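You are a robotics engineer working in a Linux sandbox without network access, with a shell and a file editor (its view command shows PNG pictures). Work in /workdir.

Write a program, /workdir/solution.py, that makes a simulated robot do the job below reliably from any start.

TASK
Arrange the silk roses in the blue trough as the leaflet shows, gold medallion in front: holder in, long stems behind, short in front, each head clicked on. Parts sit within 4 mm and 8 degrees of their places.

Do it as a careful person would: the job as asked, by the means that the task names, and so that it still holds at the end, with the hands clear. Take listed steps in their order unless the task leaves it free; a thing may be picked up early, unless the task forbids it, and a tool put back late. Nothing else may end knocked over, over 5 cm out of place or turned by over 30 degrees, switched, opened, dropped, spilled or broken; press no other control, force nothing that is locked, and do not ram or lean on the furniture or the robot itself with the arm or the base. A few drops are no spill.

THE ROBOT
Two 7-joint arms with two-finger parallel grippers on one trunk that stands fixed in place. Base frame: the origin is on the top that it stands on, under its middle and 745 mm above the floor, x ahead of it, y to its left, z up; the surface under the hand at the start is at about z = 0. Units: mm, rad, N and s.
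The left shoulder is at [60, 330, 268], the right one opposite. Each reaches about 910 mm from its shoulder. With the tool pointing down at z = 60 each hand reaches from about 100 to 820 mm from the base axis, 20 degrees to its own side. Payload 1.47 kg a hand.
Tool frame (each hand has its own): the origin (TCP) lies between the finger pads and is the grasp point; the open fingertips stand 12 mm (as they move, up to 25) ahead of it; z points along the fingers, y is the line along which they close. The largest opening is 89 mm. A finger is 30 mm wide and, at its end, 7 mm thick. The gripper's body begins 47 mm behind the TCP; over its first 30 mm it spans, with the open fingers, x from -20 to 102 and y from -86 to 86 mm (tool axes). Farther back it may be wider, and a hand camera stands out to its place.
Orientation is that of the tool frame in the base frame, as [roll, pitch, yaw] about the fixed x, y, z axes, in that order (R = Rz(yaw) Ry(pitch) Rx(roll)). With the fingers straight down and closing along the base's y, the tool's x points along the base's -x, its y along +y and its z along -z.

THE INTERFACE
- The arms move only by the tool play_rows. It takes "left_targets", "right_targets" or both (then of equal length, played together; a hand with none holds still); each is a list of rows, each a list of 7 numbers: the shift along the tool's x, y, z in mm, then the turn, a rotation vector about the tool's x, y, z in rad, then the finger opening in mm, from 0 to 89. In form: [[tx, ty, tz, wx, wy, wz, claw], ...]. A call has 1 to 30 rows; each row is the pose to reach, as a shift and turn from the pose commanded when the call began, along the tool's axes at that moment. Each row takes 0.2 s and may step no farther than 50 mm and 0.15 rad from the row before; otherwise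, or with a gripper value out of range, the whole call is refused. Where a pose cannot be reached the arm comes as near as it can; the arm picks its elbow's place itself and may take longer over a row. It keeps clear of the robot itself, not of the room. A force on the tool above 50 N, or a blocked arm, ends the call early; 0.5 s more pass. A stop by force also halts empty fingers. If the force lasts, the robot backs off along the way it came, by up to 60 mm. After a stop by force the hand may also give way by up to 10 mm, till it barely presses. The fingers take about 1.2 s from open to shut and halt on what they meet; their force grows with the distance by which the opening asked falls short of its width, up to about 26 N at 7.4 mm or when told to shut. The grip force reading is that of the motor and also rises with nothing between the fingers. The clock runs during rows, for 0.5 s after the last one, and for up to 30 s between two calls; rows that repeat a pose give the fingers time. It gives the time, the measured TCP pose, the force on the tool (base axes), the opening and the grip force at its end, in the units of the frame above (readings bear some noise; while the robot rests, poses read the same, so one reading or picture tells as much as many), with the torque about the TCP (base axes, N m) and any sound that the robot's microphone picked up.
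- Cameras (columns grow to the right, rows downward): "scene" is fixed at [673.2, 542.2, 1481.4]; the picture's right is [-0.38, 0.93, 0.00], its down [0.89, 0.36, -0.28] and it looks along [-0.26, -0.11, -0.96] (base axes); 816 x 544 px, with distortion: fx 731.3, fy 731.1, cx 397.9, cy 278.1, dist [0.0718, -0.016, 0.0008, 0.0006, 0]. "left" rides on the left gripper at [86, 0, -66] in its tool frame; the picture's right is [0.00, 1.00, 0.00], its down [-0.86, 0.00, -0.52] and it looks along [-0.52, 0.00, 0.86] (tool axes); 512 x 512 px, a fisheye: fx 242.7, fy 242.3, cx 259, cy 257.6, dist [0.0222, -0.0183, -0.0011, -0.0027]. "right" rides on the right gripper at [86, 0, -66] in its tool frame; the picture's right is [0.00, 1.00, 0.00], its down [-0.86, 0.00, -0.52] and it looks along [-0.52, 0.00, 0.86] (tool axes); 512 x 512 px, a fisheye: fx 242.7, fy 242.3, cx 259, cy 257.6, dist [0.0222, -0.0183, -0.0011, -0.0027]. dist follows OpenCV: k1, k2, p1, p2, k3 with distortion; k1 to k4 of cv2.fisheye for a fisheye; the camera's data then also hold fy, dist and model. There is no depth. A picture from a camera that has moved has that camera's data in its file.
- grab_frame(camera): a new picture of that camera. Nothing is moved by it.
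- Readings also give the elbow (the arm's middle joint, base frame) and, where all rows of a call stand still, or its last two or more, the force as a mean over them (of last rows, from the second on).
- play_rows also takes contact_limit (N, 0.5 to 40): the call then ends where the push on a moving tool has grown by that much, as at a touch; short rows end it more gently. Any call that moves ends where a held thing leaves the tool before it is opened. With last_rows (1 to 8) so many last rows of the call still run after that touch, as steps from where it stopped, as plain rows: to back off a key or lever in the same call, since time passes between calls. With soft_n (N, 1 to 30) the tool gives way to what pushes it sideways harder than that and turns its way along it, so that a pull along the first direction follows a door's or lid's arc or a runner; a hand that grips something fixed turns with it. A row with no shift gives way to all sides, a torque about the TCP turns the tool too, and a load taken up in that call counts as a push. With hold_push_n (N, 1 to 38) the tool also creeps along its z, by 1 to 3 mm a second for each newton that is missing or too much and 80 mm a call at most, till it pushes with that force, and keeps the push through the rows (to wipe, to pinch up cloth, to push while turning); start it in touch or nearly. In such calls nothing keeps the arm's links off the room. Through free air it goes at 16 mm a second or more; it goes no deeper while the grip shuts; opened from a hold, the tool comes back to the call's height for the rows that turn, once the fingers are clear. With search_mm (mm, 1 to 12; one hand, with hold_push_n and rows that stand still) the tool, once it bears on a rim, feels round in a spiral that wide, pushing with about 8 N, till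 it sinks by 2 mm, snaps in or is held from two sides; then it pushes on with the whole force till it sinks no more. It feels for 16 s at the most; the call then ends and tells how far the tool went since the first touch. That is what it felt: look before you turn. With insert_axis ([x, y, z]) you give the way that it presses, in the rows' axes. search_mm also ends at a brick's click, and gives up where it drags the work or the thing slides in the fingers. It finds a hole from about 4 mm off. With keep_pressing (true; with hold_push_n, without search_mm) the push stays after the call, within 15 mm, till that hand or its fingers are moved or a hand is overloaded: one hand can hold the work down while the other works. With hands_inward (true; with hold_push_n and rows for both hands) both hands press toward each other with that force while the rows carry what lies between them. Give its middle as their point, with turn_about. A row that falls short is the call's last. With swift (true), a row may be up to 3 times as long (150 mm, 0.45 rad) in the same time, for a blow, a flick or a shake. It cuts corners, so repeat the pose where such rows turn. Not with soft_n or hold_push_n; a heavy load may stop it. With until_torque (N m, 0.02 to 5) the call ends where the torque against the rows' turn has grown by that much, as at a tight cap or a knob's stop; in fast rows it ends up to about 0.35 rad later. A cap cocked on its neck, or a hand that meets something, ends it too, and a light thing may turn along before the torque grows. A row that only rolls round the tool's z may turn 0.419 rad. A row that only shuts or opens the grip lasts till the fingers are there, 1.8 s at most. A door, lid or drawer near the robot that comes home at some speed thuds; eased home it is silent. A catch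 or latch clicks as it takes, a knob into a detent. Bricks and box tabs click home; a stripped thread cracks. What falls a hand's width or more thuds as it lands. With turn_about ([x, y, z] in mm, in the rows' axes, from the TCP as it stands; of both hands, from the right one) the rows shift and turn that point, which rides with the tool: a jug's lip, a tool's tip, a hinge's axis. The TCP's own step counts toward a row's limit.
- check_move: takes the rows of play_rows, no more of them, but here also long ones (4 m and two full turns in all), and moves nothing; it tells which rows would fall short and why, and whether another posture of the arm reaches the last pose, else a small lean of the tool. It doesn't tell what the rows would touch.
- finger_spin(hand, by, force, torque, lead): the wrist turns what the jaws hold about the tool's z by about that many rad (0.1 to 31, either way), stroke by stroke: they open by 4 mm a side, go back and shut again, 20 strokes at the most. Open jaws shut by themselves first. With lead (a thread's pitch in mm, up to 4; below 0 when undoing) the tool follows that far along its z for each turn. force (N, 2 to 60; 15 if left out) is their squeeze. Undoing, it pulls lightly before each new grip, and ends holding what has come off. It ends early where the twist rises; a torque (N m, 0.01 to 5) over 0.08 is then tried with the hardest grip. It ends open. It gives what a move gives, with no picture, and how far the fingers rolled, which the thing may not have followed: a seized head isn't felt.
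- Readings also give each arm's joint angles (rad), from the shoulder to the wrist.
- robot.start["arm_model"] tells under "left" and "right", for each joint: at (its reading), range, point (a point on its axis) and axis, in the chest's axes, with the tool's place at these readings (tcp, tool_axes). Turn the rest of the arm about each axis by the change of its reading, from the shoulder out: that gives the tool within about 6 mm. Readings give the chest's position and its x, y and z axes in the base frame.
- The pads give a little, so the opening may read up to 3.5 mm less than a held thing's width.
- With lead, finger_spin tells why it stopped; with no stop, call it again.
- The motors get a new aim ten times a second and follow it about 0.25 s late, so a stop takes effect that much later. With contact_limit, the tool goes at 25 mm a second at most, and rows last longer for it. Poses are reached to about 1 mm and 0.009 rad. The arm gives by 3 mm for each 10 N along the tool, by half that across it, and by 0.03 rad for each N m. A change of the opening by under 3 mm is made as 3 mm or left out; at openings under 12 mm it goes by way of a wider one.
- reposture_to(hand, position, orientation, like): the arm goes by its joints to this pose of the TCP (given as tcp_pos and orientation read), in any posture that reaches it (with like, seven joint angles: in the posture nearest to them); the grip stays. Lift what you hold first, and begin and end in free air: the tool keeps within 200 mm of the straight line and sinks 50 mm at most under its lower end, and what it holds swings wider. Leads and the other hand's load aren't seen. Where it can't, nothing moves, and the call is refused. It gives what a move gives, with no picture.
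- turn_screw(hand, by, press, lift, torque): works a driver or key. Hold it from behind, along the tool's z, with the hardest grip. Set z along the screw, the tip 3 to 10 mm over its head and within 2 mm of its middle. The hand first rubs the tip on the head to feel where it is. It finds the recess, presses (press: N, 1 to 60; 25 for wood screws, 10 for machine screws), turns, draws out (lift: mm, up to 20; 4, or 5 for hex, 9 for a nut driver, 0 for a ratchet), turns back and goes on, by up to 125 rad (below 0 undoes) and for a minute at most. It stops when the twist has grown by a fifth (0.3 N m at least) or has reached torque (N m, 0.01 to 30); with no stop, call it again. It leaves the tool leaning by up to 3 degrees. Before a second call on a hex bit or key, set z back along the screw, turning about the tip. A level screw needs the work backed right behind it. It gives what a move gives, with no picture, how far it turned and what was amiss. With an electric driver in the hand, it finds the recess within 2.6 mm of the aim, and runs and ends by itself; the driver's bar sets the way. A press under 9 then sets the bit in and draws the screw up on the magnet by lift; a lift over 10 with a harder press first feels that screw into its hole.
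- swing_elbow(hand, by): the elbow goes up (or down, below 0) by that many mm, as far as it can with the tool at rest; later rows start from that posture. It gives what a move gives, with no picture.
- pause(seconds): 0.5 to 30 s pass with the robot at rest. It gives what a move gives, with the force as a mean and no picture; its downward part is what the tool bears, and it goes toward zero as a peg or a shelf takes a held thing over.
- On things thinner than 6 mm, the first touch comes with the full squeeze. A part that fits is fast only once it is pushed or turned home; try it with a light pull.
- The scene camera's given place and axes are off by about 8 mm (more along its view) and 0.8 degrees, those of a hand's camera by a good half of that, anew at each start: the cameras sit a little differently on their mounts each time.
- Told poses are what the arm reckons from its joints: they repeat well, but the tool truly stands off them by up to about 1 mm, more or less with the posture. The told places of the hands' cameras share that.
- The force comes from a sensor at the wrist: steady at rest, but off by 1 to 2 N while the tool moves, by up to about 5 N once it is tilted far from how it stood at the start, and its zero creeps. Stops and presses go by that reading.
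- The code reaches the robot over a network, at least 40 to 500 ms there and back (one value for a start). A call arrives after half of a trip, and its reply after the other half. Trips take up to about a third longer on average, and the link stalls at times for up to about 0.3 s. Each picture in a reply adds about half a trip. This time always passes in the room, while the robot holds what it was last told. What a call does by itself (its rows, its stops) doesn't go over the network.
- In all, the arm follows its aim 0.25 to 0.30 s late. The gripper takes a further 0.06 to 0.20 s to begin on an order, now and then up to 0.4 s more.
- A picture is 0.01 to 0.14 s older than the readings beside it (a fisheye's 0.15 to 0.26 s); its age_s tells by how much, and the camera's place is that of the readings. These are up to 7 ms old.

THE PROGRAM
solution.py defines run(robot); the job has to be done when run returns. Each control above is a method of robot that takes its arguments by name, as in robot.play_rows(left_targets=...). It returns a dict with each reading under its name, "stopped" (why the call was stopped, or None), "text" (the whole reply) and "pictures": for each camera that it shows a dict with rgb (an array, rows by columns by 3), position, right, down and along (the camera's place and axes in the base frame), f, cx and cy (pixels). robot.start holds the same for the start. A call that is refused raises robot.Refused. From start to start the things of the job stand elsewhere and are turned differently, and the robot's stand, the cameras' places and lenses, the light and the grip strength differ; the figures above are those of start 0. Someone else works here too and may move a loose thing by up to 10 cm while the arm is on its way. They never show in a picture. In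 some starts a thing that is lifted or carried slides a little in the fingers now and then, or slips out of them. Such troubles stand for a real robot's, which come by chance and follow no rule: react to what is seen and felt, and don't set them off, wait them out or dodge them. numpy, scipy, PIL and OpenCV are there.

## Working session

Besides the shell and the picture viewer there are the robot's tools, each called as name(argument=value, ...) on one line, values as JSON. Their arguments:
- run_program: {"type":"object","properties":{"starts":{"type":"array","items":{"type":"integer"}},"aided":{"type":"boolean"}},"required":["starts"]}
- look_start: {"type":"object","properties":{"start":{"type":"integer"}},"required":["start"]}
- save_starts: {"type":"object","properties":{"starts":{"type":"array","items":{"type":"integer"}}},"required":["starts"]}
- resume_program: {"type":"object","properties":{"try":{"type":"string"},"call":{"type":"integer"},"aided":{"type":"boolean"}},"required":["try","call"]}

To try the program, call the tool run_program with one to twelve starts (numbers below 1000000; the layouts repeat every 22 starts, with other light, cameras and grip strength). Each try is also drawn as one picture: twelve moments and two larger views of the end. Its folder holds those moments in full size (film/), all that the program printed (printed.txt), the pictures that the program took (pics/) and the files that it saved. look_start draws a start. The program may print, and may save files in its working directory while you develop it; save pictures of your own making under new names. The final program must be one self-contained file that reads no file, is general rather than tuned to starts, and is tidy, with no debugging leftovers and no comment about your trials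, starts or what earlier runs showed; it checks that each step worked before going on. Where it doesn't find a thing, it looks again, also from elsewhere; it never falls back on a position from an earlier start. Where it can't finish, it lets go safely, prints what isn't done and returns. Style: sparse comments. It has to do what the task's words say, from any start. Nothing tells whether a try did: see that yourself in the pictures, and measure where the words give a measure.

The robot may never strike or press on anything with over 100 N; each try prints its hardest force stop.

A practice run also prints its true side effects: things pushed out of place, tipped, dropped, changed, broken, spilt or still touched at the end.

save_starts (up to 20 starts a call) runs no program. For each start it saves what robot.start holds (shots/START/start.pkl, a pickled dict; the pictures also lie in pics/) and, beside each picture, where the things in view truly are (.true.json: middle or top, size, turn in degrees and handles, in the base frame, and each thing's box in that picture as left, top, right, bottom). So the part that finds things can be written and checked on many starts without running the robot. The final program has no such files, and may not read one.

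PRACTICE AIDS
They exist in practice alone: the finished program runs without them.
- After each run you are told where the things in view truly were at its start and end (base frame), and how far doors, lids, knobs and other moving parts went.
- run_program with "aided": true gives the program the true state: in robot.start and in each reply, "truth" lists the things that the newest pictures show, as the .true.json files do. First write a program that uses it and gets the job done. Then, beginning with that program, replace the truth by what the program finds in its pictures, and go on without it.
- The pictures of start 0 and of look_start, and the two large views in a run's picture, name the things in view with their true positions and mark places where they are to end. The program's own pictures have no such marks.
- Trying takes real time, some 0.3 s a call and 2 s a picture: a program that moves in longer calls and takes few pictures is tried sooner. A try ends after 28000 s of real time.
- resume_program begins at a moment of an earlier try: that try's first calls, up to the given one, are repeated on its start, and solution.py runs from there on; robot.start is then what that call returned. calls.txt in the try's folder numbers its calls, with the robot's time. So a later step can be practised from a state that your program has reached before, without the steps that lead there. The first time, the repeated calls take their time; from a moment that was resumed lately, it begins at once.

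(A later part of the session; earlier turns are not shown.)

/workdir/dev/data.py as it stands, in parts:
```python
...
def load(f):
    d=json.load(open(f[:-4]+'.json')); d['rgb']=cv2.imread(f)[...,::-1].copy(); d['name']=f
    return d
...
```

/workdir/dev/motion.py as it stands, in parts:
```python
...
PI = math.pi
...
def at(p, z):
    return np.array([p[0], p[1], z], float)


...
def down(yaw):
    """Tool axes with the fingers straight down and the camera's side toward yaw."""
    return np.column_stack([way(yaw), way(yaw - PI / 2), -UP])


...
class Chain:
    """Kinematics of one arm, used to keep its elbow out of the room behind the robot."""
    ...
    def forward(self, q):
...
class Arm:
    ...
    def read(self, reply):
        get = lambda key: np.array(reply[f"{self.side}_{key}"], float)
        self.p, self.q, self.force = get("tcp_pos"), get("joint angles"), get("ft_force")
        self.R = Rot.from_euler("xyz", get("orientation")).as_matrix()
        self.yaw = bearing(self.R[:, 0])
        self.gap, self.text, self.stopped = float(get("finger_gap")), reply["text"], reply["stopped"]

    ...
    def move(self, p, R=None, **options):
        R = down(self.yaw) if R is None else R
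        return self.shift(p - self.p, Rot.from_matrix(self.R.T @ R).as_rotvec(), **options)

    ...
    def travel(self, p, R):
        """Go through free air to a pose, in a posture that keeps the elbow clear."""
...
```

View /workdir/runs/075_start1006/pics/573_scene.png

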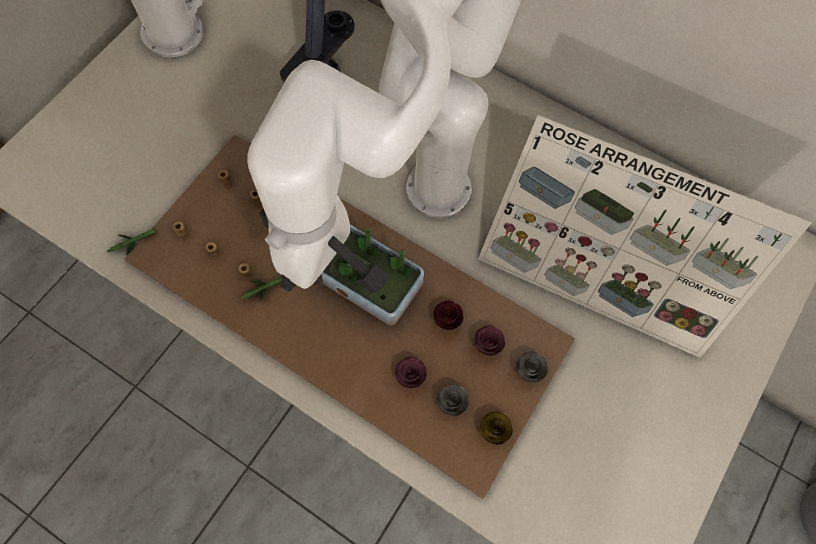

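```bash
cd /workdir; cat > dev/k1.py <<'E'
import pickle,numpy as np,sys
src=open('dev/motion.py').read(); exec(src)
np.set_printoptions(precision=2,suppress=True,linewidth=200)
s=pickle.load(open('shots/16/start.pkl','rb'))
ch=Chain(s,'left')
q0=np.array([2.012, -0.227, -1.806, 1.667, 2.92, -1.424, -1.332]);q1=np.array([-0.01, -0.442, 0.003, 2.182, 0.003, 1.4, 1.566])
for t in np.linspace(0,1,11):
    q=q0+t*(q1-q0); p,R,pts,ax=ch.forward(q); print(round(t,1),q,p.round(),R[:,2],pts[2].round(),pts[3].round(),pts[4].round())
E
python dev/k1.py; sed -n '50,58p;208,214p;350,356p;382,390p;503,508p' runs/073_start1006/calls.txt | tr '\n' ';'; echo; sed -n '50,58p;208,214p;350,356p;382,390p;503,508p' runs/075_start1006/calls.txt | tr '\n' ';'
cat > solution.py <<'E'
def run(robot):
    s = robot.start
    print([l for l in s['text'].split('\n') if not l.startswith(('right','chest','left_'))])
    print(s['left_joint angles'], s['left_elbow'], s['left_tcp_pos'])
E
```

```text
0.0 [ 2.01 -0.23 -1.81  1.67  2.92 -1.42 -1.33] [410. 331. 329.] [ 0. -0. -1.] [ 88. 389. 553.] [139. 378. 551.] [484. 314. 576.]
0.1 [ 1.81 -0.25 -1.63  1.72  2.63 -1.14 -1.04] [484. 397. 323.] [ 0.32  0.17 -0.93] [ 77. 400. 552.] [129. 390. 551.] [474. 332. 572.]
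0.2 [ 1.61 -0.27 -1.44  1.77  2.34 -0.86 -0.75] [555. 449. 354.] [ 0.61  0.26 -0.75] [ 63. 408. 550.] [115. 400. 552.] [461. 346. 572.]
0.3 [ 1.41 -0.29 -1.26  1.82  2.04 -0.58 -0.46] [614. 471. 415.] [ 0.83  0.24 -0.5 ] [ 46. 413. 549.] [ 98. 406. 553.] [445. 358. 574.]
0.4 [ 1.2  -0.31 -1.08  1.87  1.75 -0.29 -0.17] [650. 456. 484.] [ 0.96  0.09 -0.27] [ 28. 414. 547.] [ 79. 409. 554.] [427. 366. 578.]
0.5 [ 1.   -0.33 -0.9   1.92  1.46 -0.01  0.12] [659. 407. 537.] [ 0.98 -0.15 -0.14] [  8. 411. 545.] [ 59. 407. 555.] [407. 370. 583.]
0.6 [ 0.8  -0.36 -0.72  1.98  1.17  0.27  0.41] [642. 341. 555.] [ 0.9  -0.39 -0.17] [-11. 403. 543.] [ 39. 401. 556.] [388. 369. 587.]
0.7 [ 0.6  -0.38 -0.54  2.03  0.88  0.55  0.7 ] [605. 281. 527.] [ 0.76 -0.55 -0.36] [-29. 391. 540.] [ 20. 389. 557.] [369. 365. 589.]
0.8 [ 0.39 -0.4  -0.36  2.08  0.59  0.84  0.99] [553. 252. 461.] [ 0.55 -0.54 -0.64] [-45. 374. 538.] [  4. 373. 557.] [353. 356. 588.]
0.9 [ 0.19 -0.42 -0.18  2.13  0.29  1.12  1.28] [487. 271. 384.] [ 0.3  -0.34 -0.89] [-57. 353. 535.] [ -9. 353. 557.] [341. 344. 584.]
1.0 [-0.01 -0.44  0.    2.18  0.    1.4   1.57] [409. 332. 327.] [ 0. -0. -1.] [-65. 329. 533.] [-18. 329. 555.] [333. 332. 574.]
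50 106.4 s play_rows;51 108.6 s play_rows;52 110.6 s play_rows;53 111.1 s grab_frame;54 113.8 s reposture_to;55 116.0 s reposture_to;56 116.5 s grab_frame;57 119.7 s play_rows;58 120.1 s grab_frame;208 421.1 s play_rows;209 421.6 s grab_frame;210 425.6 s play_rows;211 428.5 s reposture_to;212 434.4 s reposture_to;213 438.0 s reposture_to;214 438.4 s check_move;350 770.6 s play_rows;351 774.1 s reposture_to;352 774.5 s grab_frame;353 777.2 s reposture_to;354 777.6 s grab_frame;355 782.0 s reposture_to;356 782.5 s grab_frame;382 868.1 s play_rows;383 871.1 s play_rows;384 873.9 s reposture_to;385 877.2 s reposture_to;386 879.2 s reposture_to;387 881.0 s reposture_to;388 883.7 s reposture_to;389 885.8 s reposture_to;390 890.4 s reposture_to;503 1122.6 s play_rows;504 1124.8 s play_rows;505 1127.8 s reposture_to;506 1133.3 s reposture_to;507 1136.9 s reposture_to;508 1138.2 s play_rows;
50 106.4 s play_rows;51 108.6 s play_rows;52 110.6 s play_rows;53 111.1 s grab_frame;54 113.0 s reposture_to;55 115.3 s reposture_to;56 115.7 s grab_frame;57 118.9 s play_rows;58 119.4 s grab_frame;208 419.8 s play_rows;209 420.3 s grab_frame;210 424.3 s play_rows;211 427.2 s reposture_to;212 432.0 s reposture_to;213 435.8 s reposture_to;214 436.3 s check_move;350 769.5 s play_rows;351 772.9 s reposture_to;352 773.4 s grab_frame;353 775.2 s reposture_to;354 775.7 s grab_frame;355 779.3 s reposture_to;356 779.8 s grab_frame;382 865.3 s play_rows;383 868.3 s play_rows;384 871.1 s reposture_to;385 873.1 s reposture_to;386 874.8 s reposture_to;387 876.4 s reposture_to;388 878.5 s reposture_to;389 880.5 s reposture_to;390 885.0 s reposture_to;503 1120.2 s play_rows;504 1122.4 s play_rows;505 1125.5 s reposture_to;506 1131.3 s reposture_to;507 1134.9 s reposture_to;508 1136.3 s play_rows;
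```

resume_program(try="073_start1006", call=385, aided=true)

```text
start 1006: the program ran to its end; ended at 873 s after 0 calls; force stops 0; side effects: none; picture: runs/077_start1006/film.png
truly, at the start (base frame, mm): blue flower trough middle [300.0, 312.0, 47.0], turned 90.0 degrees; green stem holder middle [445.0, 312.0, 43.0], turned 90.0 degrees; long rose stem middle [276.0, -19.0, 73.0], turned -180.0 degrees; long rose stem middle [276.0, 56.0, 73.0], turned -180.0 degrees; long rose stem middle [275.0, 131.0, 73.0], turned -180.0 degrees; short rose stem middle [471.0, -80.0, 11.0], turned 58.0 degrees; short rose stem middle [406.0, 57.0, 56.0], turned -180.0 degrees; short rose stem middle [405.0, 132.0, 56.0], turned -180.0 degrees; white silk rose middle [404.0, 569.0, 42.0], turned 90.0 degrees; red silk rose middle [284.0, 486.0, 42.0], turned 90.0 degrees; white silk rose middle [283.0, 650.0, 42.0], turned 90.0 degrees; pink silk rose middle [404.0, 487.0, 42.0], turned 90.0 degrees; yellow silk rose middle [403.0, 651.0, 42.0], turned 90.0 degrees; pink silk rose middle [284.0, 568.0, 42.0], turned 90.0 degrees; brown work board middle [345.0, 312.0, 16.0], turned 90.0 degrees
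truly, at the end (base frame, mm): blue flower trough middle [300.0, 312.0, 47.0], turned 90.0 degrees; green stem holder middle [299.0, 310.0, 70.0], turned 90.0 degrees; long rose stem middle [270.0, 376.0, 108.0], turned 89.0 degrees; long rose stem middle [271.0, 243.0, 108.0], turned -89.0 degrees; long rose stem middle [270.0, 310.0, 108.0], turned 89.0 degrees; short rose stem middle [471.0, -80.0, 11.0], turned 58.0 degrees; short rose stem middle [411.0, 179.0, 18.0], turned -116.0 degrees; short rose stem middle [327.0, 310.0, 91.0], turned 89.0 degrees; white silk rose middle [404.0, 569.0, 42.0], turned 90.0 degrees; red silk rose middle [284.0, 486.0, 42.0], turned 90.0 degrees; white silk rose middle [283.0, 650.0, 42.0], turned 90.0 degrees; pink silk rose middle [404.0, 487.0, 42.0], turned 90.0 degrees; yellow silk rose middle [403.0, 651.0, 42.0], turned 90.0 degrees; pink silk rose middle [284.0, 568.0, 42.0], turned 90.0 degrees
['time_s: 873.1', 'hardest press of base, trunk or arm so far: 93 N', 'stops so far: 1']
[-0.89, 0.051, 1.03, 1.789, 2.201, -0.724, -0.628] [121.1, 333.8, 559.1] [590.6, 440.5, 385.6]
```

resume_program(try="073_start1006", call=212)

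```text
start 1006: the program ran to its end; ended at 432 s after 0 calls; force stops 0; side effects: none; picture: runs/078_start1006/film.png
truly, at the start (base frame, mm): blue flower trough middle [300.0, 312.0, 47.0], turned 90.0 degrees; green stem holder middle [445.0, 312.0, 43.0], turned 90.0 degrees; long rose stem middle [276.0, -19.0, 73.0], turned -180.0 degrees; long rose stem middle [276.0, 56.0, 73.0], turned -180.0 degrees; long rose stem middle [275.0, 131.0, 73.0], turned -180.0 degrees; short rose stem middle [471.0, -80.0, 11.0], turned 58.0 degrees; short rose stem middle [406.0, 57.0, 56.0], turned -180.0 degrees; short rose stem middle [405.0, 132.0, 56.0], turned -180.0 degrees; white silk rose middle [404.0, 569.0, 42.0], turned 90.0 degrees; red silk rose middle [284.0, 486.0, 42.0], turned 90.0 degrees; white silk rose middle [283.0, 650.0, 42.0], turned 90.0 degrees; pink silk rose middle [404.0, 487.0, 42.0], turned 90.0 degrees; yellow silk rose middle [403.0, 651.0, 42.0], turned 90.0 degrees; pink silk rose middle [284.0, 568.0, 42.0], turned 90.0 degrees; brown work board middle [345.0, 312.0, 16.0], turned 90.0 degrees
truly, at the end (base frame, mm): blue flower trough middle [300.0, 312.0, 47.0], turned 90.0 degrees; green stem holder middle [298.0, 311.0, 70.0], turned 90.0 degrees; long rose stem middle [270.0, 378.0, 108.0], turned 89.0 degrees; long rose stem middle [248.0, 162.0, 18.0], turned -160.0 degrees; long rose stem middle [270.0, 311.0, 108.0], turned 89.0 degrees; short rose stem middle [471.0, -80.0, 11.0], turned 58.0 degrees; short rose stem middle [406.0, 57.0, 56.0], turned -180.0 degrees; short rose stem middle [405.0, 132.0, 56.0], turned -180.0 degrees; white silk rose middle [404.0, 569.0, 42.0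], turned 90.0 degrees; red silk rose middle [284.0, 486.0, 42.0], turned 90.0 degrees; white silk rose middle [283.0, 650.0, 42.0], turned 90.0 degrees; pink silk rose middle [404.0, 487.0, 42.0], turned 90.0 degrees; yellow silk rose middle [403.0, 651.0, 42.0], turned 90.0 degrees; pink silk rose middle [284.0, 568.0, 42.0], turned 90.0 degrees; brown work board middle [345.0, 312.0, 16.0], turned 90.0 degrees
['time_s: 432.0', 'the left upper arm leant on something, up to 94 N', 'hardest press of base, trunk or arm so far: 93 N', 'stops so far: 1', 'stopped (left hand): the arm was blocked (upper arm on something outside); the commanded pose is now the measured one']
[0.342, -1.234, -0.609, 2.615, 2.531, -0.344, -0.463] [-176.9, 445.8, 405.1] [380.0, 466.8, 373.3]
```

```bash
cd /workdir; python - <<'E'
a=[l.split() for l in open('runs/073_start1006/calls.txt')][:513]
b=[l.split() for l in open('runs/075_start1006/calls.txt')][:513]
for k in range(1,513):
    if a[k][3]=='reposture_to':
        da=float(a[k][1])-float(a[k-1][1]); db=float(b[k][1])-float(b[k-1][1])
        if abs(da-db)>0.35 or da>4.2: print(k+1,a[k][1],round(da,1),round(db,1), '*'*(abs(da-db)>0.35))
E
```

```text
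9 19.5 7.2 7.2 
11 26.1 6.2 6.2 
12 32.0 5.9 5.9 
31 65.8 4.4 4.4 
35 75.4 6.0 6.0 
54 113.8 2.7 1.9 *
86 175.8 9.7 9.7 
144 283.6 1.9 2.8 *
146 287.7 3.6 4.5 *
154 305.9 7.5 7.4 
165 328.0 3.1 2.7 *
207 413.7 5.9 5.9 
212 434.4 5.9 4.8 *
221 465.7 5.5 5.5 
236 521.7 5.8 5.9 
240 540.3 6.8 6.9 
248 566.9 4.5 4.5 
263 598.8 5.7 6.0 
264 603.0 4.2 4.2 
304 676.1 1.9 2.5 *
306 683.5 6.9 7.7 *
317 706.4 2.8 2.3 *
353 777.2 2.7 1.8 *
355 782.0 4.4 3.6 *
364 802.4 4.6 4.6 
376 848.8 6.8 6.8 
385 877.2 3.3 2.0 *
388 883.7 2.7 2.1 *
390 890.4 4.6 4.5 
405 944.4 5.5 5.5 
506 1133.3 5.5 5.8 
513 1148.9 4.4 5.3 *
```

```bash
cd /workdir; cat > solution.py <<'E'
def run(robot):
    s = robot.start
    print([l for l in s['text'].split('\n') if not l.startswith(('right','chest','left_'))])
    print(s['left_joint angles'], s['left_elbow'], s['left_tcp_pos'])
    robot.grab_frame(camera='scene')
    robot.grab_frame(camera='right')
E
```

```text
(no output)
```

resume_program(try="061_start1140", call=179)

```text
start 1140: the program ran to its end; ended at 290 s after 2 calls; force stops 0; side effects: none; picture: runs/079_start1140/film.png
truly, at the start (base frame, mm): blue flower trough middle [351.0, 300.0, 47.0], turned 90.0 degrees; green stem holder middle [496.0, 300.0, 43.0], turned 90.0 degrees; long rose stem middle [327.0, -30.0, 73.0], turned -180.0 degrees; long rose stem middle [327.0, 45.0, 73.0], turned -180.0 degrees; long rose stem middle [327.0, 120.0, 73.0], turned -180.0 degrees; short rose stem middle [440.0, -48.0, 56.0], turned -15.0 degrees; short rose stem middle [457.0, 45.0, 56.0], turned -180.0 degrees; short rose stem middle [457.0, 120.0, 56.0], turned -180.0 degrees; white silk rose middle [456.0, 557.0, 42.0], turned 90.0 degrees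; red silk rose middle [336.0, 475.0, 42.0], turned 90.0 degrees; white silk rose middle [336.0, 639.0, 42.0], turned 90.0 degrees; pink silk rose middle [456.0, 475.0, 42.0], turned 90.0 degrees; yellow silk rose middle [456.0, 639.0, 42.0], turned 90.0 degrees; pink silk rose middle [336.0, 557.0, 42.0], turned 90.0 degrees; brown work board middle [396.0, 300.0, 16.0], turned 90.0 degrees
truly, at the end (base frame, mm): blue flower trough middle [351.0, 300.0, 47.0], turned 90.0 degrees; green stem holder middle [350.0, 300.0, 70.0], turned 90.0 degrees; long rose stem middle [249.0, 235.0, 17.0], turned -145.0 degrees; long rose stem middle [322.0, 366.0, 108.0], turned 89.0 degrees; long rose stem middle [322.0, 300.0, 108.0], turned 92.0 degrees; short rose stem middle [440.0, -48.0, 56.0], turned -15.0 degrees; short rose stem middle [457.0, 45.0, 56.0], turned -180.0 degrees; short rose stem middle [457.0, 120.0, 56.0], turned -180.0 degrees; white silk rose middle [456.0, 557.0, 42.0], turned 90.0 degrees; red silk rose middle [336.0, 475.0, 42.0], turned 90.0 degrees; white silk rose middle [336.0, 639.0, 42.0], turned 90.0 degrees; pink silk rose middle [456.0, 475.0, 42.0], turned 90.0 degrees; yellow silk rose middle [456.0, 639.0, 42.0], turned 90.0 degrees; pink silk rose middle [336.0, 557.0, 42.0], turned 90.0 degrees; brown work board middle [396.0, 300.0, 16.0], turned 90.0 degrees
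['time_s: 289.6', "left joints allow a turn about the tool's z of: [3.316, -3.491]"]
[2.485, -0.222, -1.761, 1.89, 2.906, -1.22, -0.419] [149.8, 334.2, 552.0] [352.0, 152.5, 257.5]
```

```bash
cd /workdir; ls runs/079_start1140/pics; python - <<'E'
import cv2,glob
f=sorted(glob.glob('runs/079_start1140/pics/*.png'))
a=cv2.imread([x for x in f if 'scene' in x][-1]); b=cv2.imread([x for x in f if 'right' in x][-1])
import numpy as np
a=cv2.resize(a[:340,250:750],None,fx=1.8,fy=1.8); b=cv2.resize(b,(612,612))
cv2.imwrite('v/lean.png',np.hstack([a,b]))
E
```

```text
215_scene.json
215_scene.png
216_right.json
216_right.png
```

View /workdir/v/lean.png

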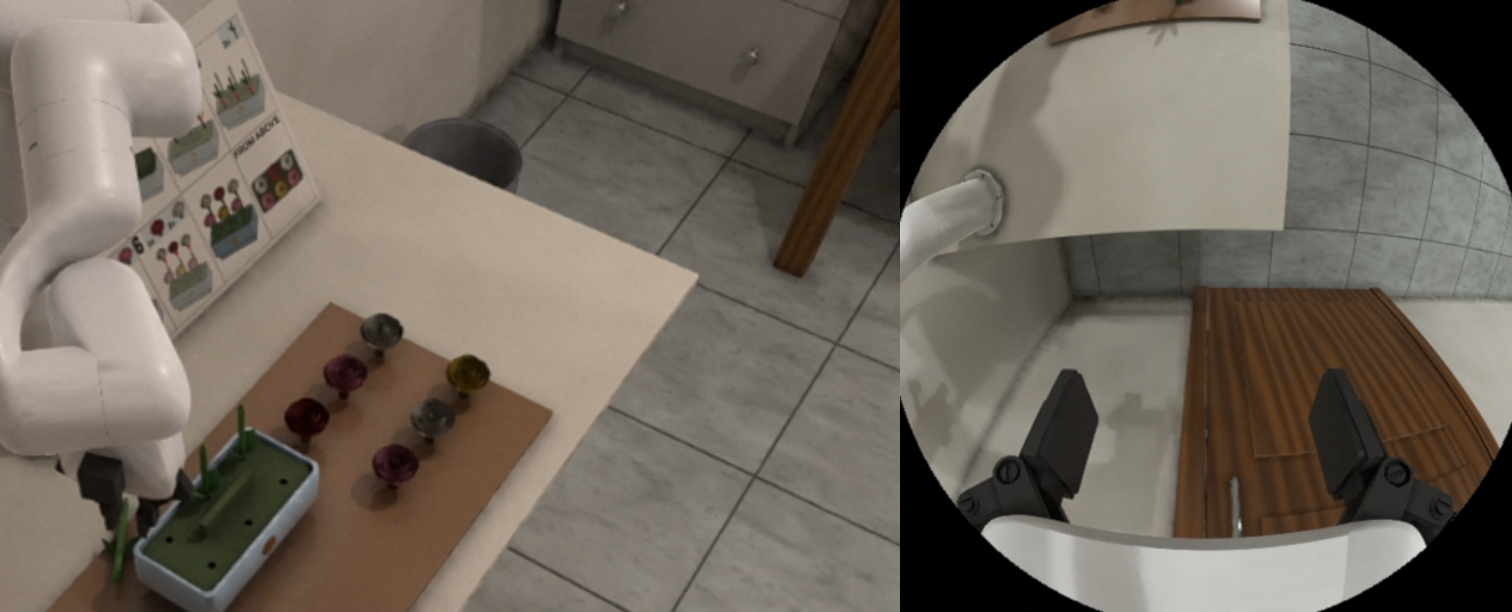

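```bash
cd /workdir; python - <<'E'
import cv2,numpy as np,pickle,glob
ims=[]
for st in (18,19,1140,458,1008,41):
    try: s=pickle.load(open(f'shots/{st}/start.pkl','rb'))
    except Exception as e: print(st,'none'); continue
    im=s['pictures']['scene']['rgb'][:,:,::-1].copy(); cv2.putText(im,str(st),(5,25),0,0.8,(0,255,255),2); ims.append(im)
ims=ims[:4]
cv2.imwrite('v/lean.png',np.vstack([np.hstack(ims[:2]),np.hstack(ims[2:4])]))
E
python - <<'E'
import json,glob
f=glob.glob('/workdir/shots/18/**/*scene*.true.json',recursive=True); print(f)
d=json.load(open(f[0])); 
d=d if isinstance(d,list) else d.get('things',d)
print([t['name'] for t in d])
E
```

```text
458 none
41 none
['/workdir/shots/18/pics/000_scene.true.json']
['blue flower trough', 'green stem holder', 'long rose stem', 'long rose stem', 'long rose stem', 'short rose stem', 'short rose stem', 'short rose stem', 'white silk rose', 'red silk rose', 'white silk rose', 'pink silk rose', 'yellow silk rose', 'pink silk rose', 'brown work board']
```

View /workdir/v/lean.png

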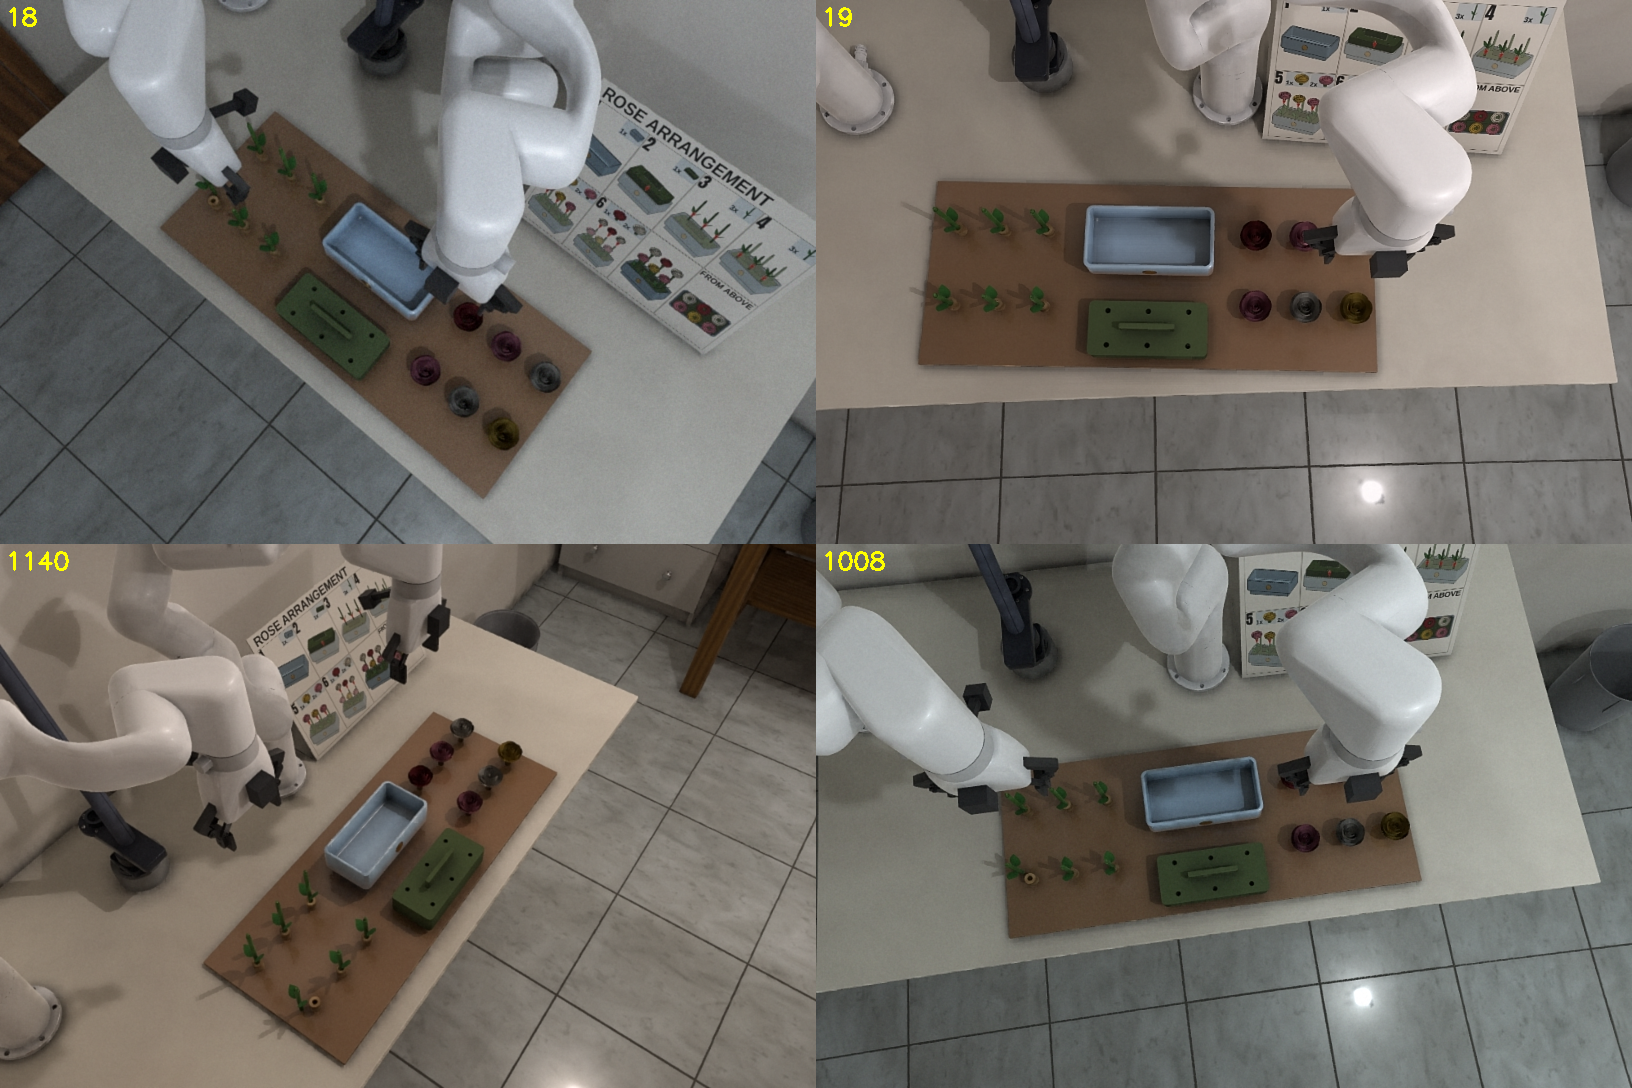

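```bash
cd /workdir; cp dev/motion.py dev/motion_v5.bak; cp dev/job.py dev/job_v5.bak; cat > dev/k2.py <<'E'

np.set_printoptions(precision=2, suppress=True, linewidth=200)
def hop(arm, q):
    p, R = arm.chain.forward(q)[:2]; t0 = hop.t; q0 = arm.q
    try:
        rep = arm.robot.reposture_to(hand='left', position=p.tolist(), like=q.tolist(), orientation=Rot.from_matrix(R).as_euler('xyz').tolist())
    except arm.robot.Refused as e:
        return 'refused ' + str(e)[:100]
    arm.read(rep); hop.t = rep['time_s']
    x = [l for l in rep['text'].split('\n') if 'leant' in l]
    return 'dt %.1f dq %.2f err %.2f %s' % (hop.t - t0, np.abs(arm.q - q0).max(), np.abs(arm.q - q).max(), x or '')
hop.t = 0
def run(robot):
    right = Arm(robot, 'right'); right.move(at(right.p, max(right.p[2], 330))); right.move(np.array([480, -380, 380]), down(PI / 2), step=40)
    arm = Arm(robot, 'left'); out = open('out.txt', 'w')
    for sign in (1, -1):
        for q2 in (-0.25, 0.25):
            hop(arm, np.array([0, q2, 0, 1.9 + q2 * 0.5, 0, 1.5, 0]))
            hits = []
            for a in np.arange(0.2, 2.95, 0.15) * sign:
                r = hop(arm, np.array([a, q2, -a, 1.9 + q2 * 0.5, 0, 1.5, 0])); print(arm.q, r, file=out)
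                if 'leant' in r:
                    hits.append((round(float(arm.q[0]), 2), r.split('up to ')[1][:4]))
                    if len(hits) > 1: break
            print(sign, q2, hits, arm.q)
            for b in np.linspace(a, 0, 4)[1:]:
                hop(arm, np.array([b, q2, -b, 1.9 + q2 * 0.5, 0, 1.5, 0]))
    A = np.array([2.012, -0.227, -1.806, 1.667, 2.92, -1.424, -1.332]); B = np.array([-0.01, -0.442, 0.003, 2.182, 0.003, 1.4, 1.566])
    hop(arm, B)
    for n in (2, 4, 2, 4):
        for a, b in ((B, A), (A, B)):
            for t in np.linspace(0, 1, n + 1)[1:]:
                print('flip', n, round(t, 2), hop(arm, a + t * (b - a)), file=out)
E
cat dev/motion.py dev/k2.py > solution.py
```

```text
(no output)
```

run_program(starts=[18,19,10], aided=true)

```text
start 18: the program ran to its end; ended at 191 s after 119 calls; force stops 0; side effects: none; picture: runs/080_start18/film.png
truly, at the start (base frame, mm): blue flower trough middle [351.0, 300.0, 47.0], turned 90.0 degrees; green stem holder middle [496.0, 300.0, 43.0], turned 90.0 degrees; long rose stem middle [327.0, -30.0, 73.0], turned -180.0 degrees; long rose stem middle [327.0, 45.0, 73.0], turned -180.0 degrees; long rose stem middle [327.0, 120.0, 73.0], turned -180.0 degrees; short rose stem middle [440.0, -48.0, 56.0], turned -15.0 degrees; short rose stem middle [457.0, 45.0, 56.0], turned -180.0 degrees; short rose stem middle [457.0, 120.0, 56.0], turned -180.0 degrees; white silk rose middle [456.0, 557.0, 42.0], turned 90.0 degrees; red silk rose middle [336.0, 475.0, 42.0], turned 90.0 degrees; white silk rose middle [336.0, 639.0, 42.0], turned 90.0 degrees; pink silk rose middle [456.0, 475.0, 42.0], turned 90.0 degrees; yellow silk rose middle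 [456.0, 639.0, 42.0], turned 90.0 degrees; pink silk rose middle [336.0, 557.0, 42.0], turned 90.0 degrees; brown work board middle [396.0, 300.0, 16.0], turned 90.0 degrees
truly, at the end (base frame, mm): blue flower trough middle [351.0, 300.0, 47.0], turned 90.0 degrees; green stem holder middle [496.0, 300.0, 43.0], turned 90.0 degrees; long rose stem middle [327.0, -30.0, 73.0], turned -180.0 degrees; long rose stem middle [327.0, 45.0, 73.0], turned -180.0 degrees; long rose stem middle [327.0, 120.0, 73.0], turned -180.0 degrees; short rose stem middle [440.0, -48.0, 56.0], turned -15.0 degrees; short rose stem middle [457.0, 45.0, 56.0], turned -180.0 degrees; short rose stem middle [457.0, 120.0, 56.0], turned -180.0 degrees; white silk rose middle [456.0, 557.0, 42.0], turned 90.0 degrees; red silk rose middle [336.0, 475.0, 42.0], turned 90.0 degrees; white silk rose middle [336.0, 639.0, 42.0], turned 90.0 degrees; pink silk rose middle [456.0, 475.0, 42.0], turned 90.0 degrees; yellow silk rose middle [456.0, 639.0, 42.0], turned 90.0 degrees; pink silk rose middle [336.0, 557.0, 42.0], turned 90.0 degrees; brown work board middle [396.0, 300.0, 16.0], turned 90.0 degrees
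1 -0.25 [] [ 2.75 -0.27 -2.73  1.77 -0.04  1.51  0.03]
1 0.25 [] [ 2.72  0.26 -2.75  2.02  0.04  1.5  -0.04]
-1 -0.25 [] [-2.75 -0.26  2.73  1.77  0.03  1.5  -0.03]
-1 0.25 [] [-2.73  0.26  2.75  2.02 -0.03  1.5   0.04]

start 19: the program ran to its end; ended at 161 s after 119 calls; force stops 0; side effects: none; picture: runs/080_start19/film.png
truly, at the start (base frame, mm): blue flower trough middle [349.0, 191.0, 47.0], turned 87.0 degrees; green stem holder middle [494.0, 183.0, 43.0], turned 87.0 degrees; long rose stem middle [307.0, -137.0, 73.0], turned 177.0 degrees; long rose stem middle [311.0, -63.0, 73.0], turned 177.0 degrees; long rose stem middle [315.0, 12.0, 73.0], turned 177.0 degrees; short rose stem middle [437.0, -144.0, 56.0], turned 177.0 degrees; short rose stem middle [441.0, -69.0, 56.0], turned 177.0 degrees; short rose stem middle [445.0, 6.0, 56.0], turned 177.0 degrees; white silk rose middle [467.0, 442.0, 42.0], turned 87.0 degrees; red silk rose middle [343.0, 366.0, 42.0], turned 87.0 degrees; white silk rose middle [352.0, 530.0, 42.0], turned 87.0 degrees; pink silk rose middle [463.0, 360.0, 42.0], turned 87.0 degrees; yellow silk rose middle [472.0, 524.0, 42.0], turned 87.0 degrees; pink silk rose middle [348.0, 448.0, 42.0], turned 87.0 degrees
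truly, at the end (base frame, mm): blue flower trough middle [349.0, 191.0, 47.0], turned 87.0 degrees; green stem holder middle [494.0, 183.0, 43.0], turned 87.0 degrees; long rose stem middle [307.0, -137.0, 73.0], turned 177.0 degrees; long rose stem middle [311.0, -63.0, 73.0], turned 177.0 degrees; long rose stem middle [315.0, 12.0, 73.0], turned 177.0 degrees; short rose stem middle [437.0, -144.0, 56.0], turned 177.0 degrees; short rose stem middle [441.0, -69.0, 56.0], turned 177.0 degrees; short rose stem middle [445.0, 6.0, 56.0], turned 177.0 degrees; white silk rose middle [467.0, 442.0, 42.0], turned 87.0 degrees; red silk rose middle [343.0, 366.0, 42.0], turned 87.0 degrees; white silk rose middle [352.0, 530.0, 42.0], turned 87.0 degrees; pink silk rose middle [463.0, 360.0, 42.0], turned 87.0 degrees; yellow silk rose middle [472.0, 524.0, 42.0], turned 87.0 degrees; pink silk rose middle [348.0, 448.0, 42.0], turned 87.0 degrees; brown work board middle [394.0, 188.0, 16.0], turned 87.0 degrees
1 -0.25 [] [ 2.75 -0.27 -2.73  1.77 -0.04  1.5   0.03]
1 0.25 [] [ 2.72  0.27 -2.75  2.03  0.04  1.5  -0.04]
-1 -0.25 [] [-2.75 -0.26  2.73  1.77  0.04  1.5  -0.04]
-1 0.25 [] [-2.72  0.27  2.75  2.03 -0.04  1.5   0.04]

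start 10: the program ran to its end; ended at 195 s after 119 calls; force stops 0; side effects: none; picture: runs/080_start10/film.png
truly, at the start (base frame, mm): blue flower trough middle [257.0, 328.0, 47.0], turned -75.0 degrees; green stem holder middle [421.0, 311.0, 43.0], turned 92.0 degrees; long rose stem middle [262.0, -25.0, 73.0], turned -178.0 degrees; long rose stem middle [260.0, 50.0, 73.0], turned -178.0 degrees; long rose stem middle [257.0, 125.0, 73.0], turned -178.0 degrees; short rose stem middle [392.0, -20.0, 56.0], turned -178.0 degrees; short rose stem middle [390.0, 55.0, 56.0], turned -178.0 degrees; short rose stem middle [387.0, 130.0, 56.0], turned -178.0 degrees; white silk rose middle [372.0, 566.0, 42.0], turned 92.0 degrees; red silk rose middle [255.0, 480.0, 42.0], turned 92.0 degrees; white silk rose middle [249.0, 644.0, 42.0], turned 92.0 degrees; pink silk rose middle [374.0, 484.0, 42.0], turned 92.0 degrees; yellow silk rose middle [369.0, 648.0, 42.0], turned 92.0 degrees; pink silk rose middle [252.0, 562.0, 42.0], turned 92.0 degrees; brown work board middle [321.0, 307.0, 16.0], turned 92.0 degrees
truly, at the end (base frame, mm): blue flower trough middle [257.0, 328.0, 47.0], turned -75.0 degrees; green stem holder middle [421.0, 311.0, 43.0], turned 92.0 degrees; long rose stem middle [262.0, -25.0, 73.0], turned -178.0 degrees; long rose stem middle [260.0, 50.0, 73.0], turned -178.0 degrees; long rose stem middle [257.0, 125.0, 73.0], turned -178.0 degrees; short rose stem middle [392.0, -20.0, 56.0], turned -178.0 degrees; short rose stem middle [390.0, 55.0, 56.0], turned -178.0 degrees; short rose stem middle [387.0, 130.0, 56.0], turned -178.0 degrees; white silk rose middle [372.0, 566.0, 42.0], turned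 92.0 degrees; red silk rose middle [255.0, 480.0, 42.0], turned 92.0 degrees; white silk rose middle [249.0, 644.0, 42.0], turned 92.0 degrees; pink silk rose middle [374.0, 484.0, 42.0], turned 92.0 degrees; yellow silk rose middle [369.0, 648.0, 42.0], turned 92.0 degrees; pink silk rose middle [252.0, 562.0, 42.0], turned 92.0 degrees; brown work board middle [321.0, 307.0, 16.0], turned 92.0 degrees
1 -0.25 [] [ 2.75 -0.26 -2.73  1.78 -0.04  1.5   0.03]
1 0.25 [] [ 2.74  0.27 -2.76  2.03  0.03  1.5  -0.04]
-1 -0.25 [] [-2.75 -0.27  2.73  1.77  0.04  1.5  -0.04]
-1 0.25 [] [-2.73  0.26  2.75  2.02 -0.03  1.5   0.04]
```

```bash
cd /workdir; grep flip runs/080_start18/out.txt | tr '\n' ';' | cut -c1-1500; echo; grep flip runs/080_start19/out.txt | tr '\n' ';' | cut -c1-900; echo; python - <<'E'
import json,numpy as np
L=json.load(open('runs/061_start1140/log.json'))
for l in L[42:48]: print(l['t'],l['tag'],np.round(l['p']),round(l['yaw'],2),np.round(l['q'],2))
E
cat > dev/k3.py <<'E'

np.set_printoptions(precision=2, suppress=True, linewidth=200)
def say(arm, tag):
    print(tag, arm.p.round(), arm.q, [l for l in arm.text.split('\n') if 'leant' in l or 'elbow' in l and 'left' in l])
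def run(robot):
    right = Arm(robot, 'right'); right.move(at(right.p, max(right.p[2], 330))); right.move(np.array([480, -380, 380]), down(PI / 2), step=40)
    arm = Arm(robot, 'left'); arm.wrist = -1; arm.claw = 24
    arm.travel(np.array([322., 237, 319]), down(1.92)); say(arm, 'over')
    arm.move(np.array([322., 237, 200])); say(arm, 'low')
    arm.move(np.array([322., 237, 225])); say(arm, 'rise')
    arm.move(np.array([352.5, 153, 225])); say(arm, 'aside')
    arm.move(np.array([322., 237, 225])); say(arm, 'back')
    for t in np.linspace(0, 1.2, 7)[1:]:
        arm.move(np.array([322., 237, 225]) + t * np.array([30.5, -84, 0])); say(arm, 'step')
E
cat dev/motion.py dev/k3.py > solution.py
```

```text
flip 2 0.5 dt 2.7 dq 1.47 err 0.04 ;flip 2 1.0 dt 2.7 dq 1.46 err 0.01 ;flip 2 0.5 dt 2.6 dq 1.43 err 0.04 ;flip 2 1.0 dt 2.8 dq 1.50 err 0.00 ;flip 4 0.25 dt 1.9 dq 0.74 err 0.02 ;flip 4 0.5 dt 1.8 dq 0.72 err 0.01 ;flip 4 0.75 dt 1.9 dq 0.73 err 0.02 ;flip 4 1.0 dt 2.0 dq 0.75 err 0.02 ;flip 4 0.25 dt 1.9 dq 0.76 err 0.03 ;flip 4 0.5 dt 1.9 dq 0.73 err 0.04 ;flip 4 0.75 dt 1.9 dq 0.73 err 0.01 ;flip 4 1.0 dt 1.9 dq 0.73 err 0.01 ;flip 2 0.5 dt 2.7 dq 1.47 err 0.04 ;flip 2 1.0 dt 2.7 dq 1.45 err 0.01 ;flip 2 0.5 dt 2.7 dq 1.44 err 0.04 ;flip 2 1.0 dt 2.7 dq 1.48 err 0.01 ;flip 4 0.25 dt 2.0 dq 0.73 err 0.02 ;flip 4 0.5 dt 1.8 dq 0.73 err 0.01 ;flip 4 0.75 dt 1.9 dq 0.72 err 0.04 ;flip 4 1.0 dt 1.9 dq 0.76 err 0.01 ;flip 4 0.25 dt 2.0 dq 0.76 err 0.03 ;flip 4 0.5 dt 1.9 dq 0.74 err 0.04 ;flip 4 0.75 dt 1.9 dq 0.76 err 0.01 ;flip 4 1.0 dt 2.0 dq 0.73 err 0.02 ;

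flip 2 0.5 dt 2.5 dq 1.46 err 0.04 ;flip 2 1.0 dt 2.5 dq 1.47 err 0.01 ;flip 2 0.5 dt 2.4 dq 1.45 err 0.04 ;flip 2 1.0 dt 2.5 dq 1.48 err 0.01 ;flip 4 0.25 dt 1.7 dq 0.73 err 0.02 ;flip 4 0.5 dt 1.6 dq 0.72 err 0.01 ;flip 4 0.75 dt 1.7 dq 0.72 err 0.03 ;flip 4 1.0 dt 1.6 dq 0.76 err 0.01 ;flip 4 0.25 dt 1.7 dq 0.77 err 0.03 ;flip 4 0.5 dt 1.7 dq 0.74 err 0.05 ;flip 4 0.75 dt 1.7 dq 0.72 err 0.01 ;flip 4 1.0 dt 1.8 dq 0.73 err 0.01 ;flip 2 0.5 dt 2.5 dq 1.51 err 0.06 ;flip 2 1.0 dt 2.4 dq 1.44 err 0.01 ;flip 2 0.5 dt 2.5 dq 1.46 err 0.05 ;flip 2 1.0 dt 2.4 dq 1.47 err 0.01 ;flip 4 0.25 dt 1.7 dq 0.73 err 0.02 ;flip 4 0.5 dt 1.6 dq 0.75 err 0.03 ;flip 4 0.75 dt 1.7 dq 0.73 err 0.03 ;flip 4 1.0 dt 1.7 dq 0.76 err 0.01 ;flip 4 0.25 dt 1.7 dq 0.76 err 0.03 ;flip 4 0.5 dt 1.6 dq 0.74 err 0.04 ;flip 4 0.75 dt 1.7 dq 0.76 err 0.01 ;flip 4 1.0 dt 1.8 dq 0.72 err 0.02 ;

243.6 pick_stem<plant [326. -30. 179.] -2.78 [ 0.6   0.52  0.5   1.55  2.88 -1.14  1.52]
257.1 track<approach [323. 234. 320.] 1.92 [ 1.32 -0.26 -0.79  1.96  2.96 -1.37 -0.63]
261.7 sight<g [322. 234. 228.] 1.92 [ 1.3  -0.21 -0.83  2.19  2.97 -1.09 -0.66]
263.0 sight<g [323. 236. 231.] 1.93 [ 1.3  -0.19 -0.85  2.17  2.99 -1.12 -0.68]
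288.7 check_stem<plant [353. 153. 224.] 1.92 [ 2.53 -0.26 -1.8   1.96  2.86 -1.14 -0.38]
294.8 pick_stem<plant [456. 121. 230.] -2.33 [ 0.21  0.47  0.4   1.45  2.95 -1.26  1.45]
```

run_program(starts=[1140], aided=true)

```text
start 1140: the program ran to its end; ended at 26 s after 15 calls; force stops 0; side effects: none; picture: runs/081_start1140/film.png
truly, at the start (base frame, mm): blue flower trough middle [351.0, 300.0, 47.0], turned 90.0 degrees; green stem holder middle [496.0, 300.0, 43.0], turned 90.0 degrees; long rose stem middle [327.0, -30.0, 73.0], turned -180.0 degrees; long rose stem middle [327.0, 45.0, 73.0], turned -180.0 degrees; long rose stem middle [327.0, 120.0, 73.0], turned -180.0 degrees; short rose stem middle [440.0, -48.0, 56.0], turned -15.0 degrees; short rose stem middle [457.0, 45.0, 56.0], turned -180.0 degrees; short rose stem middle [457.0, 120.0, 56.0], turned -180.0 degrees; white silk rose middle [456.0, 557.0, 42.0], turned 90.0 degrees; red silk rose middle [336.0, 475.0, 42.0], turned 90.0 degrees; white silk rose middle [336.0, 639.0, 42.0], turned 90.0 degrees; pink silk rose middle [456.0, 475.0, 42.0], turned 90.0 degrees; yellow silk rose middle [456.0, 639.0, 42.0], turned 90.0 degrees; pink silk rose middle [336.0, 557.0, 42.0], turned 90.0 degrees; brown work board middle [396.0, 300.0, 16.0], turned 90.0 degrees
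truly, at the end (base frame, mm): blue flower trough middle [351.0, 300.0, 47.0], turned 90.0 degrees; green stem holder middle [496.0, 300.0, 43.0], turned 90.0 degrees; long rose stem middle [327.0, -30.0, 73.0], turned -180.0 degrees; long rose stem middle [327.0, 45.0, 73.0], turned -180.0 degrees; long rose stem middle [327.0, 120.0, 73.0], turned -180.0 degrees; short rose stem middle [440.0, -48.0, 56.0], turned -15.0 degrees; short rose stem middle [457.0, 45.0, 56.0], turned -180.0 degrees; short rose stem middle [457.0, 120.0, 56.0], turned -180.0 degrees; white silk rose middle [456.0, 557.0, 42.0], turned 90.0 degrees; red silk rose middle [336.0, 475.0, 42.0], turned 90.0 degrees; white silk rose middle [336.0, 639.0, 42.0], turned 90.0 degrees; pink silk rose middle [456.0, 475.0, 42.0], turned 90.0 degrees; yellow silk rose middle [456.0, 639.0, 42.0], turned 90.0 degrees; pink silk rose middle [336.0, 557.0, 42.0], turned 90.0 degrees; brown work board middle [396.0, 300.0, 16.0], turned 90.0 degrees
over [322. 237. 319.] [ 1.29 -0.26 -0.77  1.97  2.96 -1.36 -0.65] ['left_elbow: [85.1, 376.0, 560.9]']
low [322. 237. 200.] [ 1.27 -0.15 -0.84  2.24  3.   -1.01 -0.72] ['left_elbow: [94.0, 351.8, 563.0]']
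rise [322. 237. 225.] [ 1.26 -0.2  -0.81  2.19  2.98 -1.09 -0.68] ['left_elbow: [88.9, 362.0, 562.0]']
aside [354. 153. 225.] [ 2.54 -0.27 -1.81  1.96  2.86 -1.14 -0.38] ['left_elbow: [162.0, 338.0, 548.2]', 'the left upper arm leant on something, up to 5 N']
back [322. 237. 225.] [ 1.77 -0.43 -1.11  2.22  2.72 -1.16 -0.35] ['left_elbow: [126.1, 421.1, 544.1]']
step [328. 220. 226.] [ 1.86 -0.37 -1.19  2.17  2.76 -1.15 -0.36] ['left_elbow: [130.9, 400.1, 549.0]']
step [334. 204. 225.] [ 2.   -0.35 -1.31  2.12  2.77 -1.15 -0.36] ['left_elbow: [142.1, 388.0, 548.0]']
step [340. 186. 225.] [ 2.15 -0.36 -1.4   2.08  2.75 -1.15 -0.29] ['left_elbow: [156.1, 382.0, 544.9]']
step [346. 170. 225.] [ 2.31 -0.36 -1.53  2.03  2.75 -1.16 -0.27] ['left_elbow: [166.9, 368.8, 543.0]']
step [352. 153. 225.] [ 2.46 -0.39 -1.63  1.98  2.73 -1.17 -0.23] ['left_elbow: [181.1, 361.0, 538.1]']
step [359. 136. 225.] [ 2.59 -0.42 -1.71  1.92  2.69 -1.2  -0.17] ['left_elbow: [196.0, 352.0, 532.0]']
```

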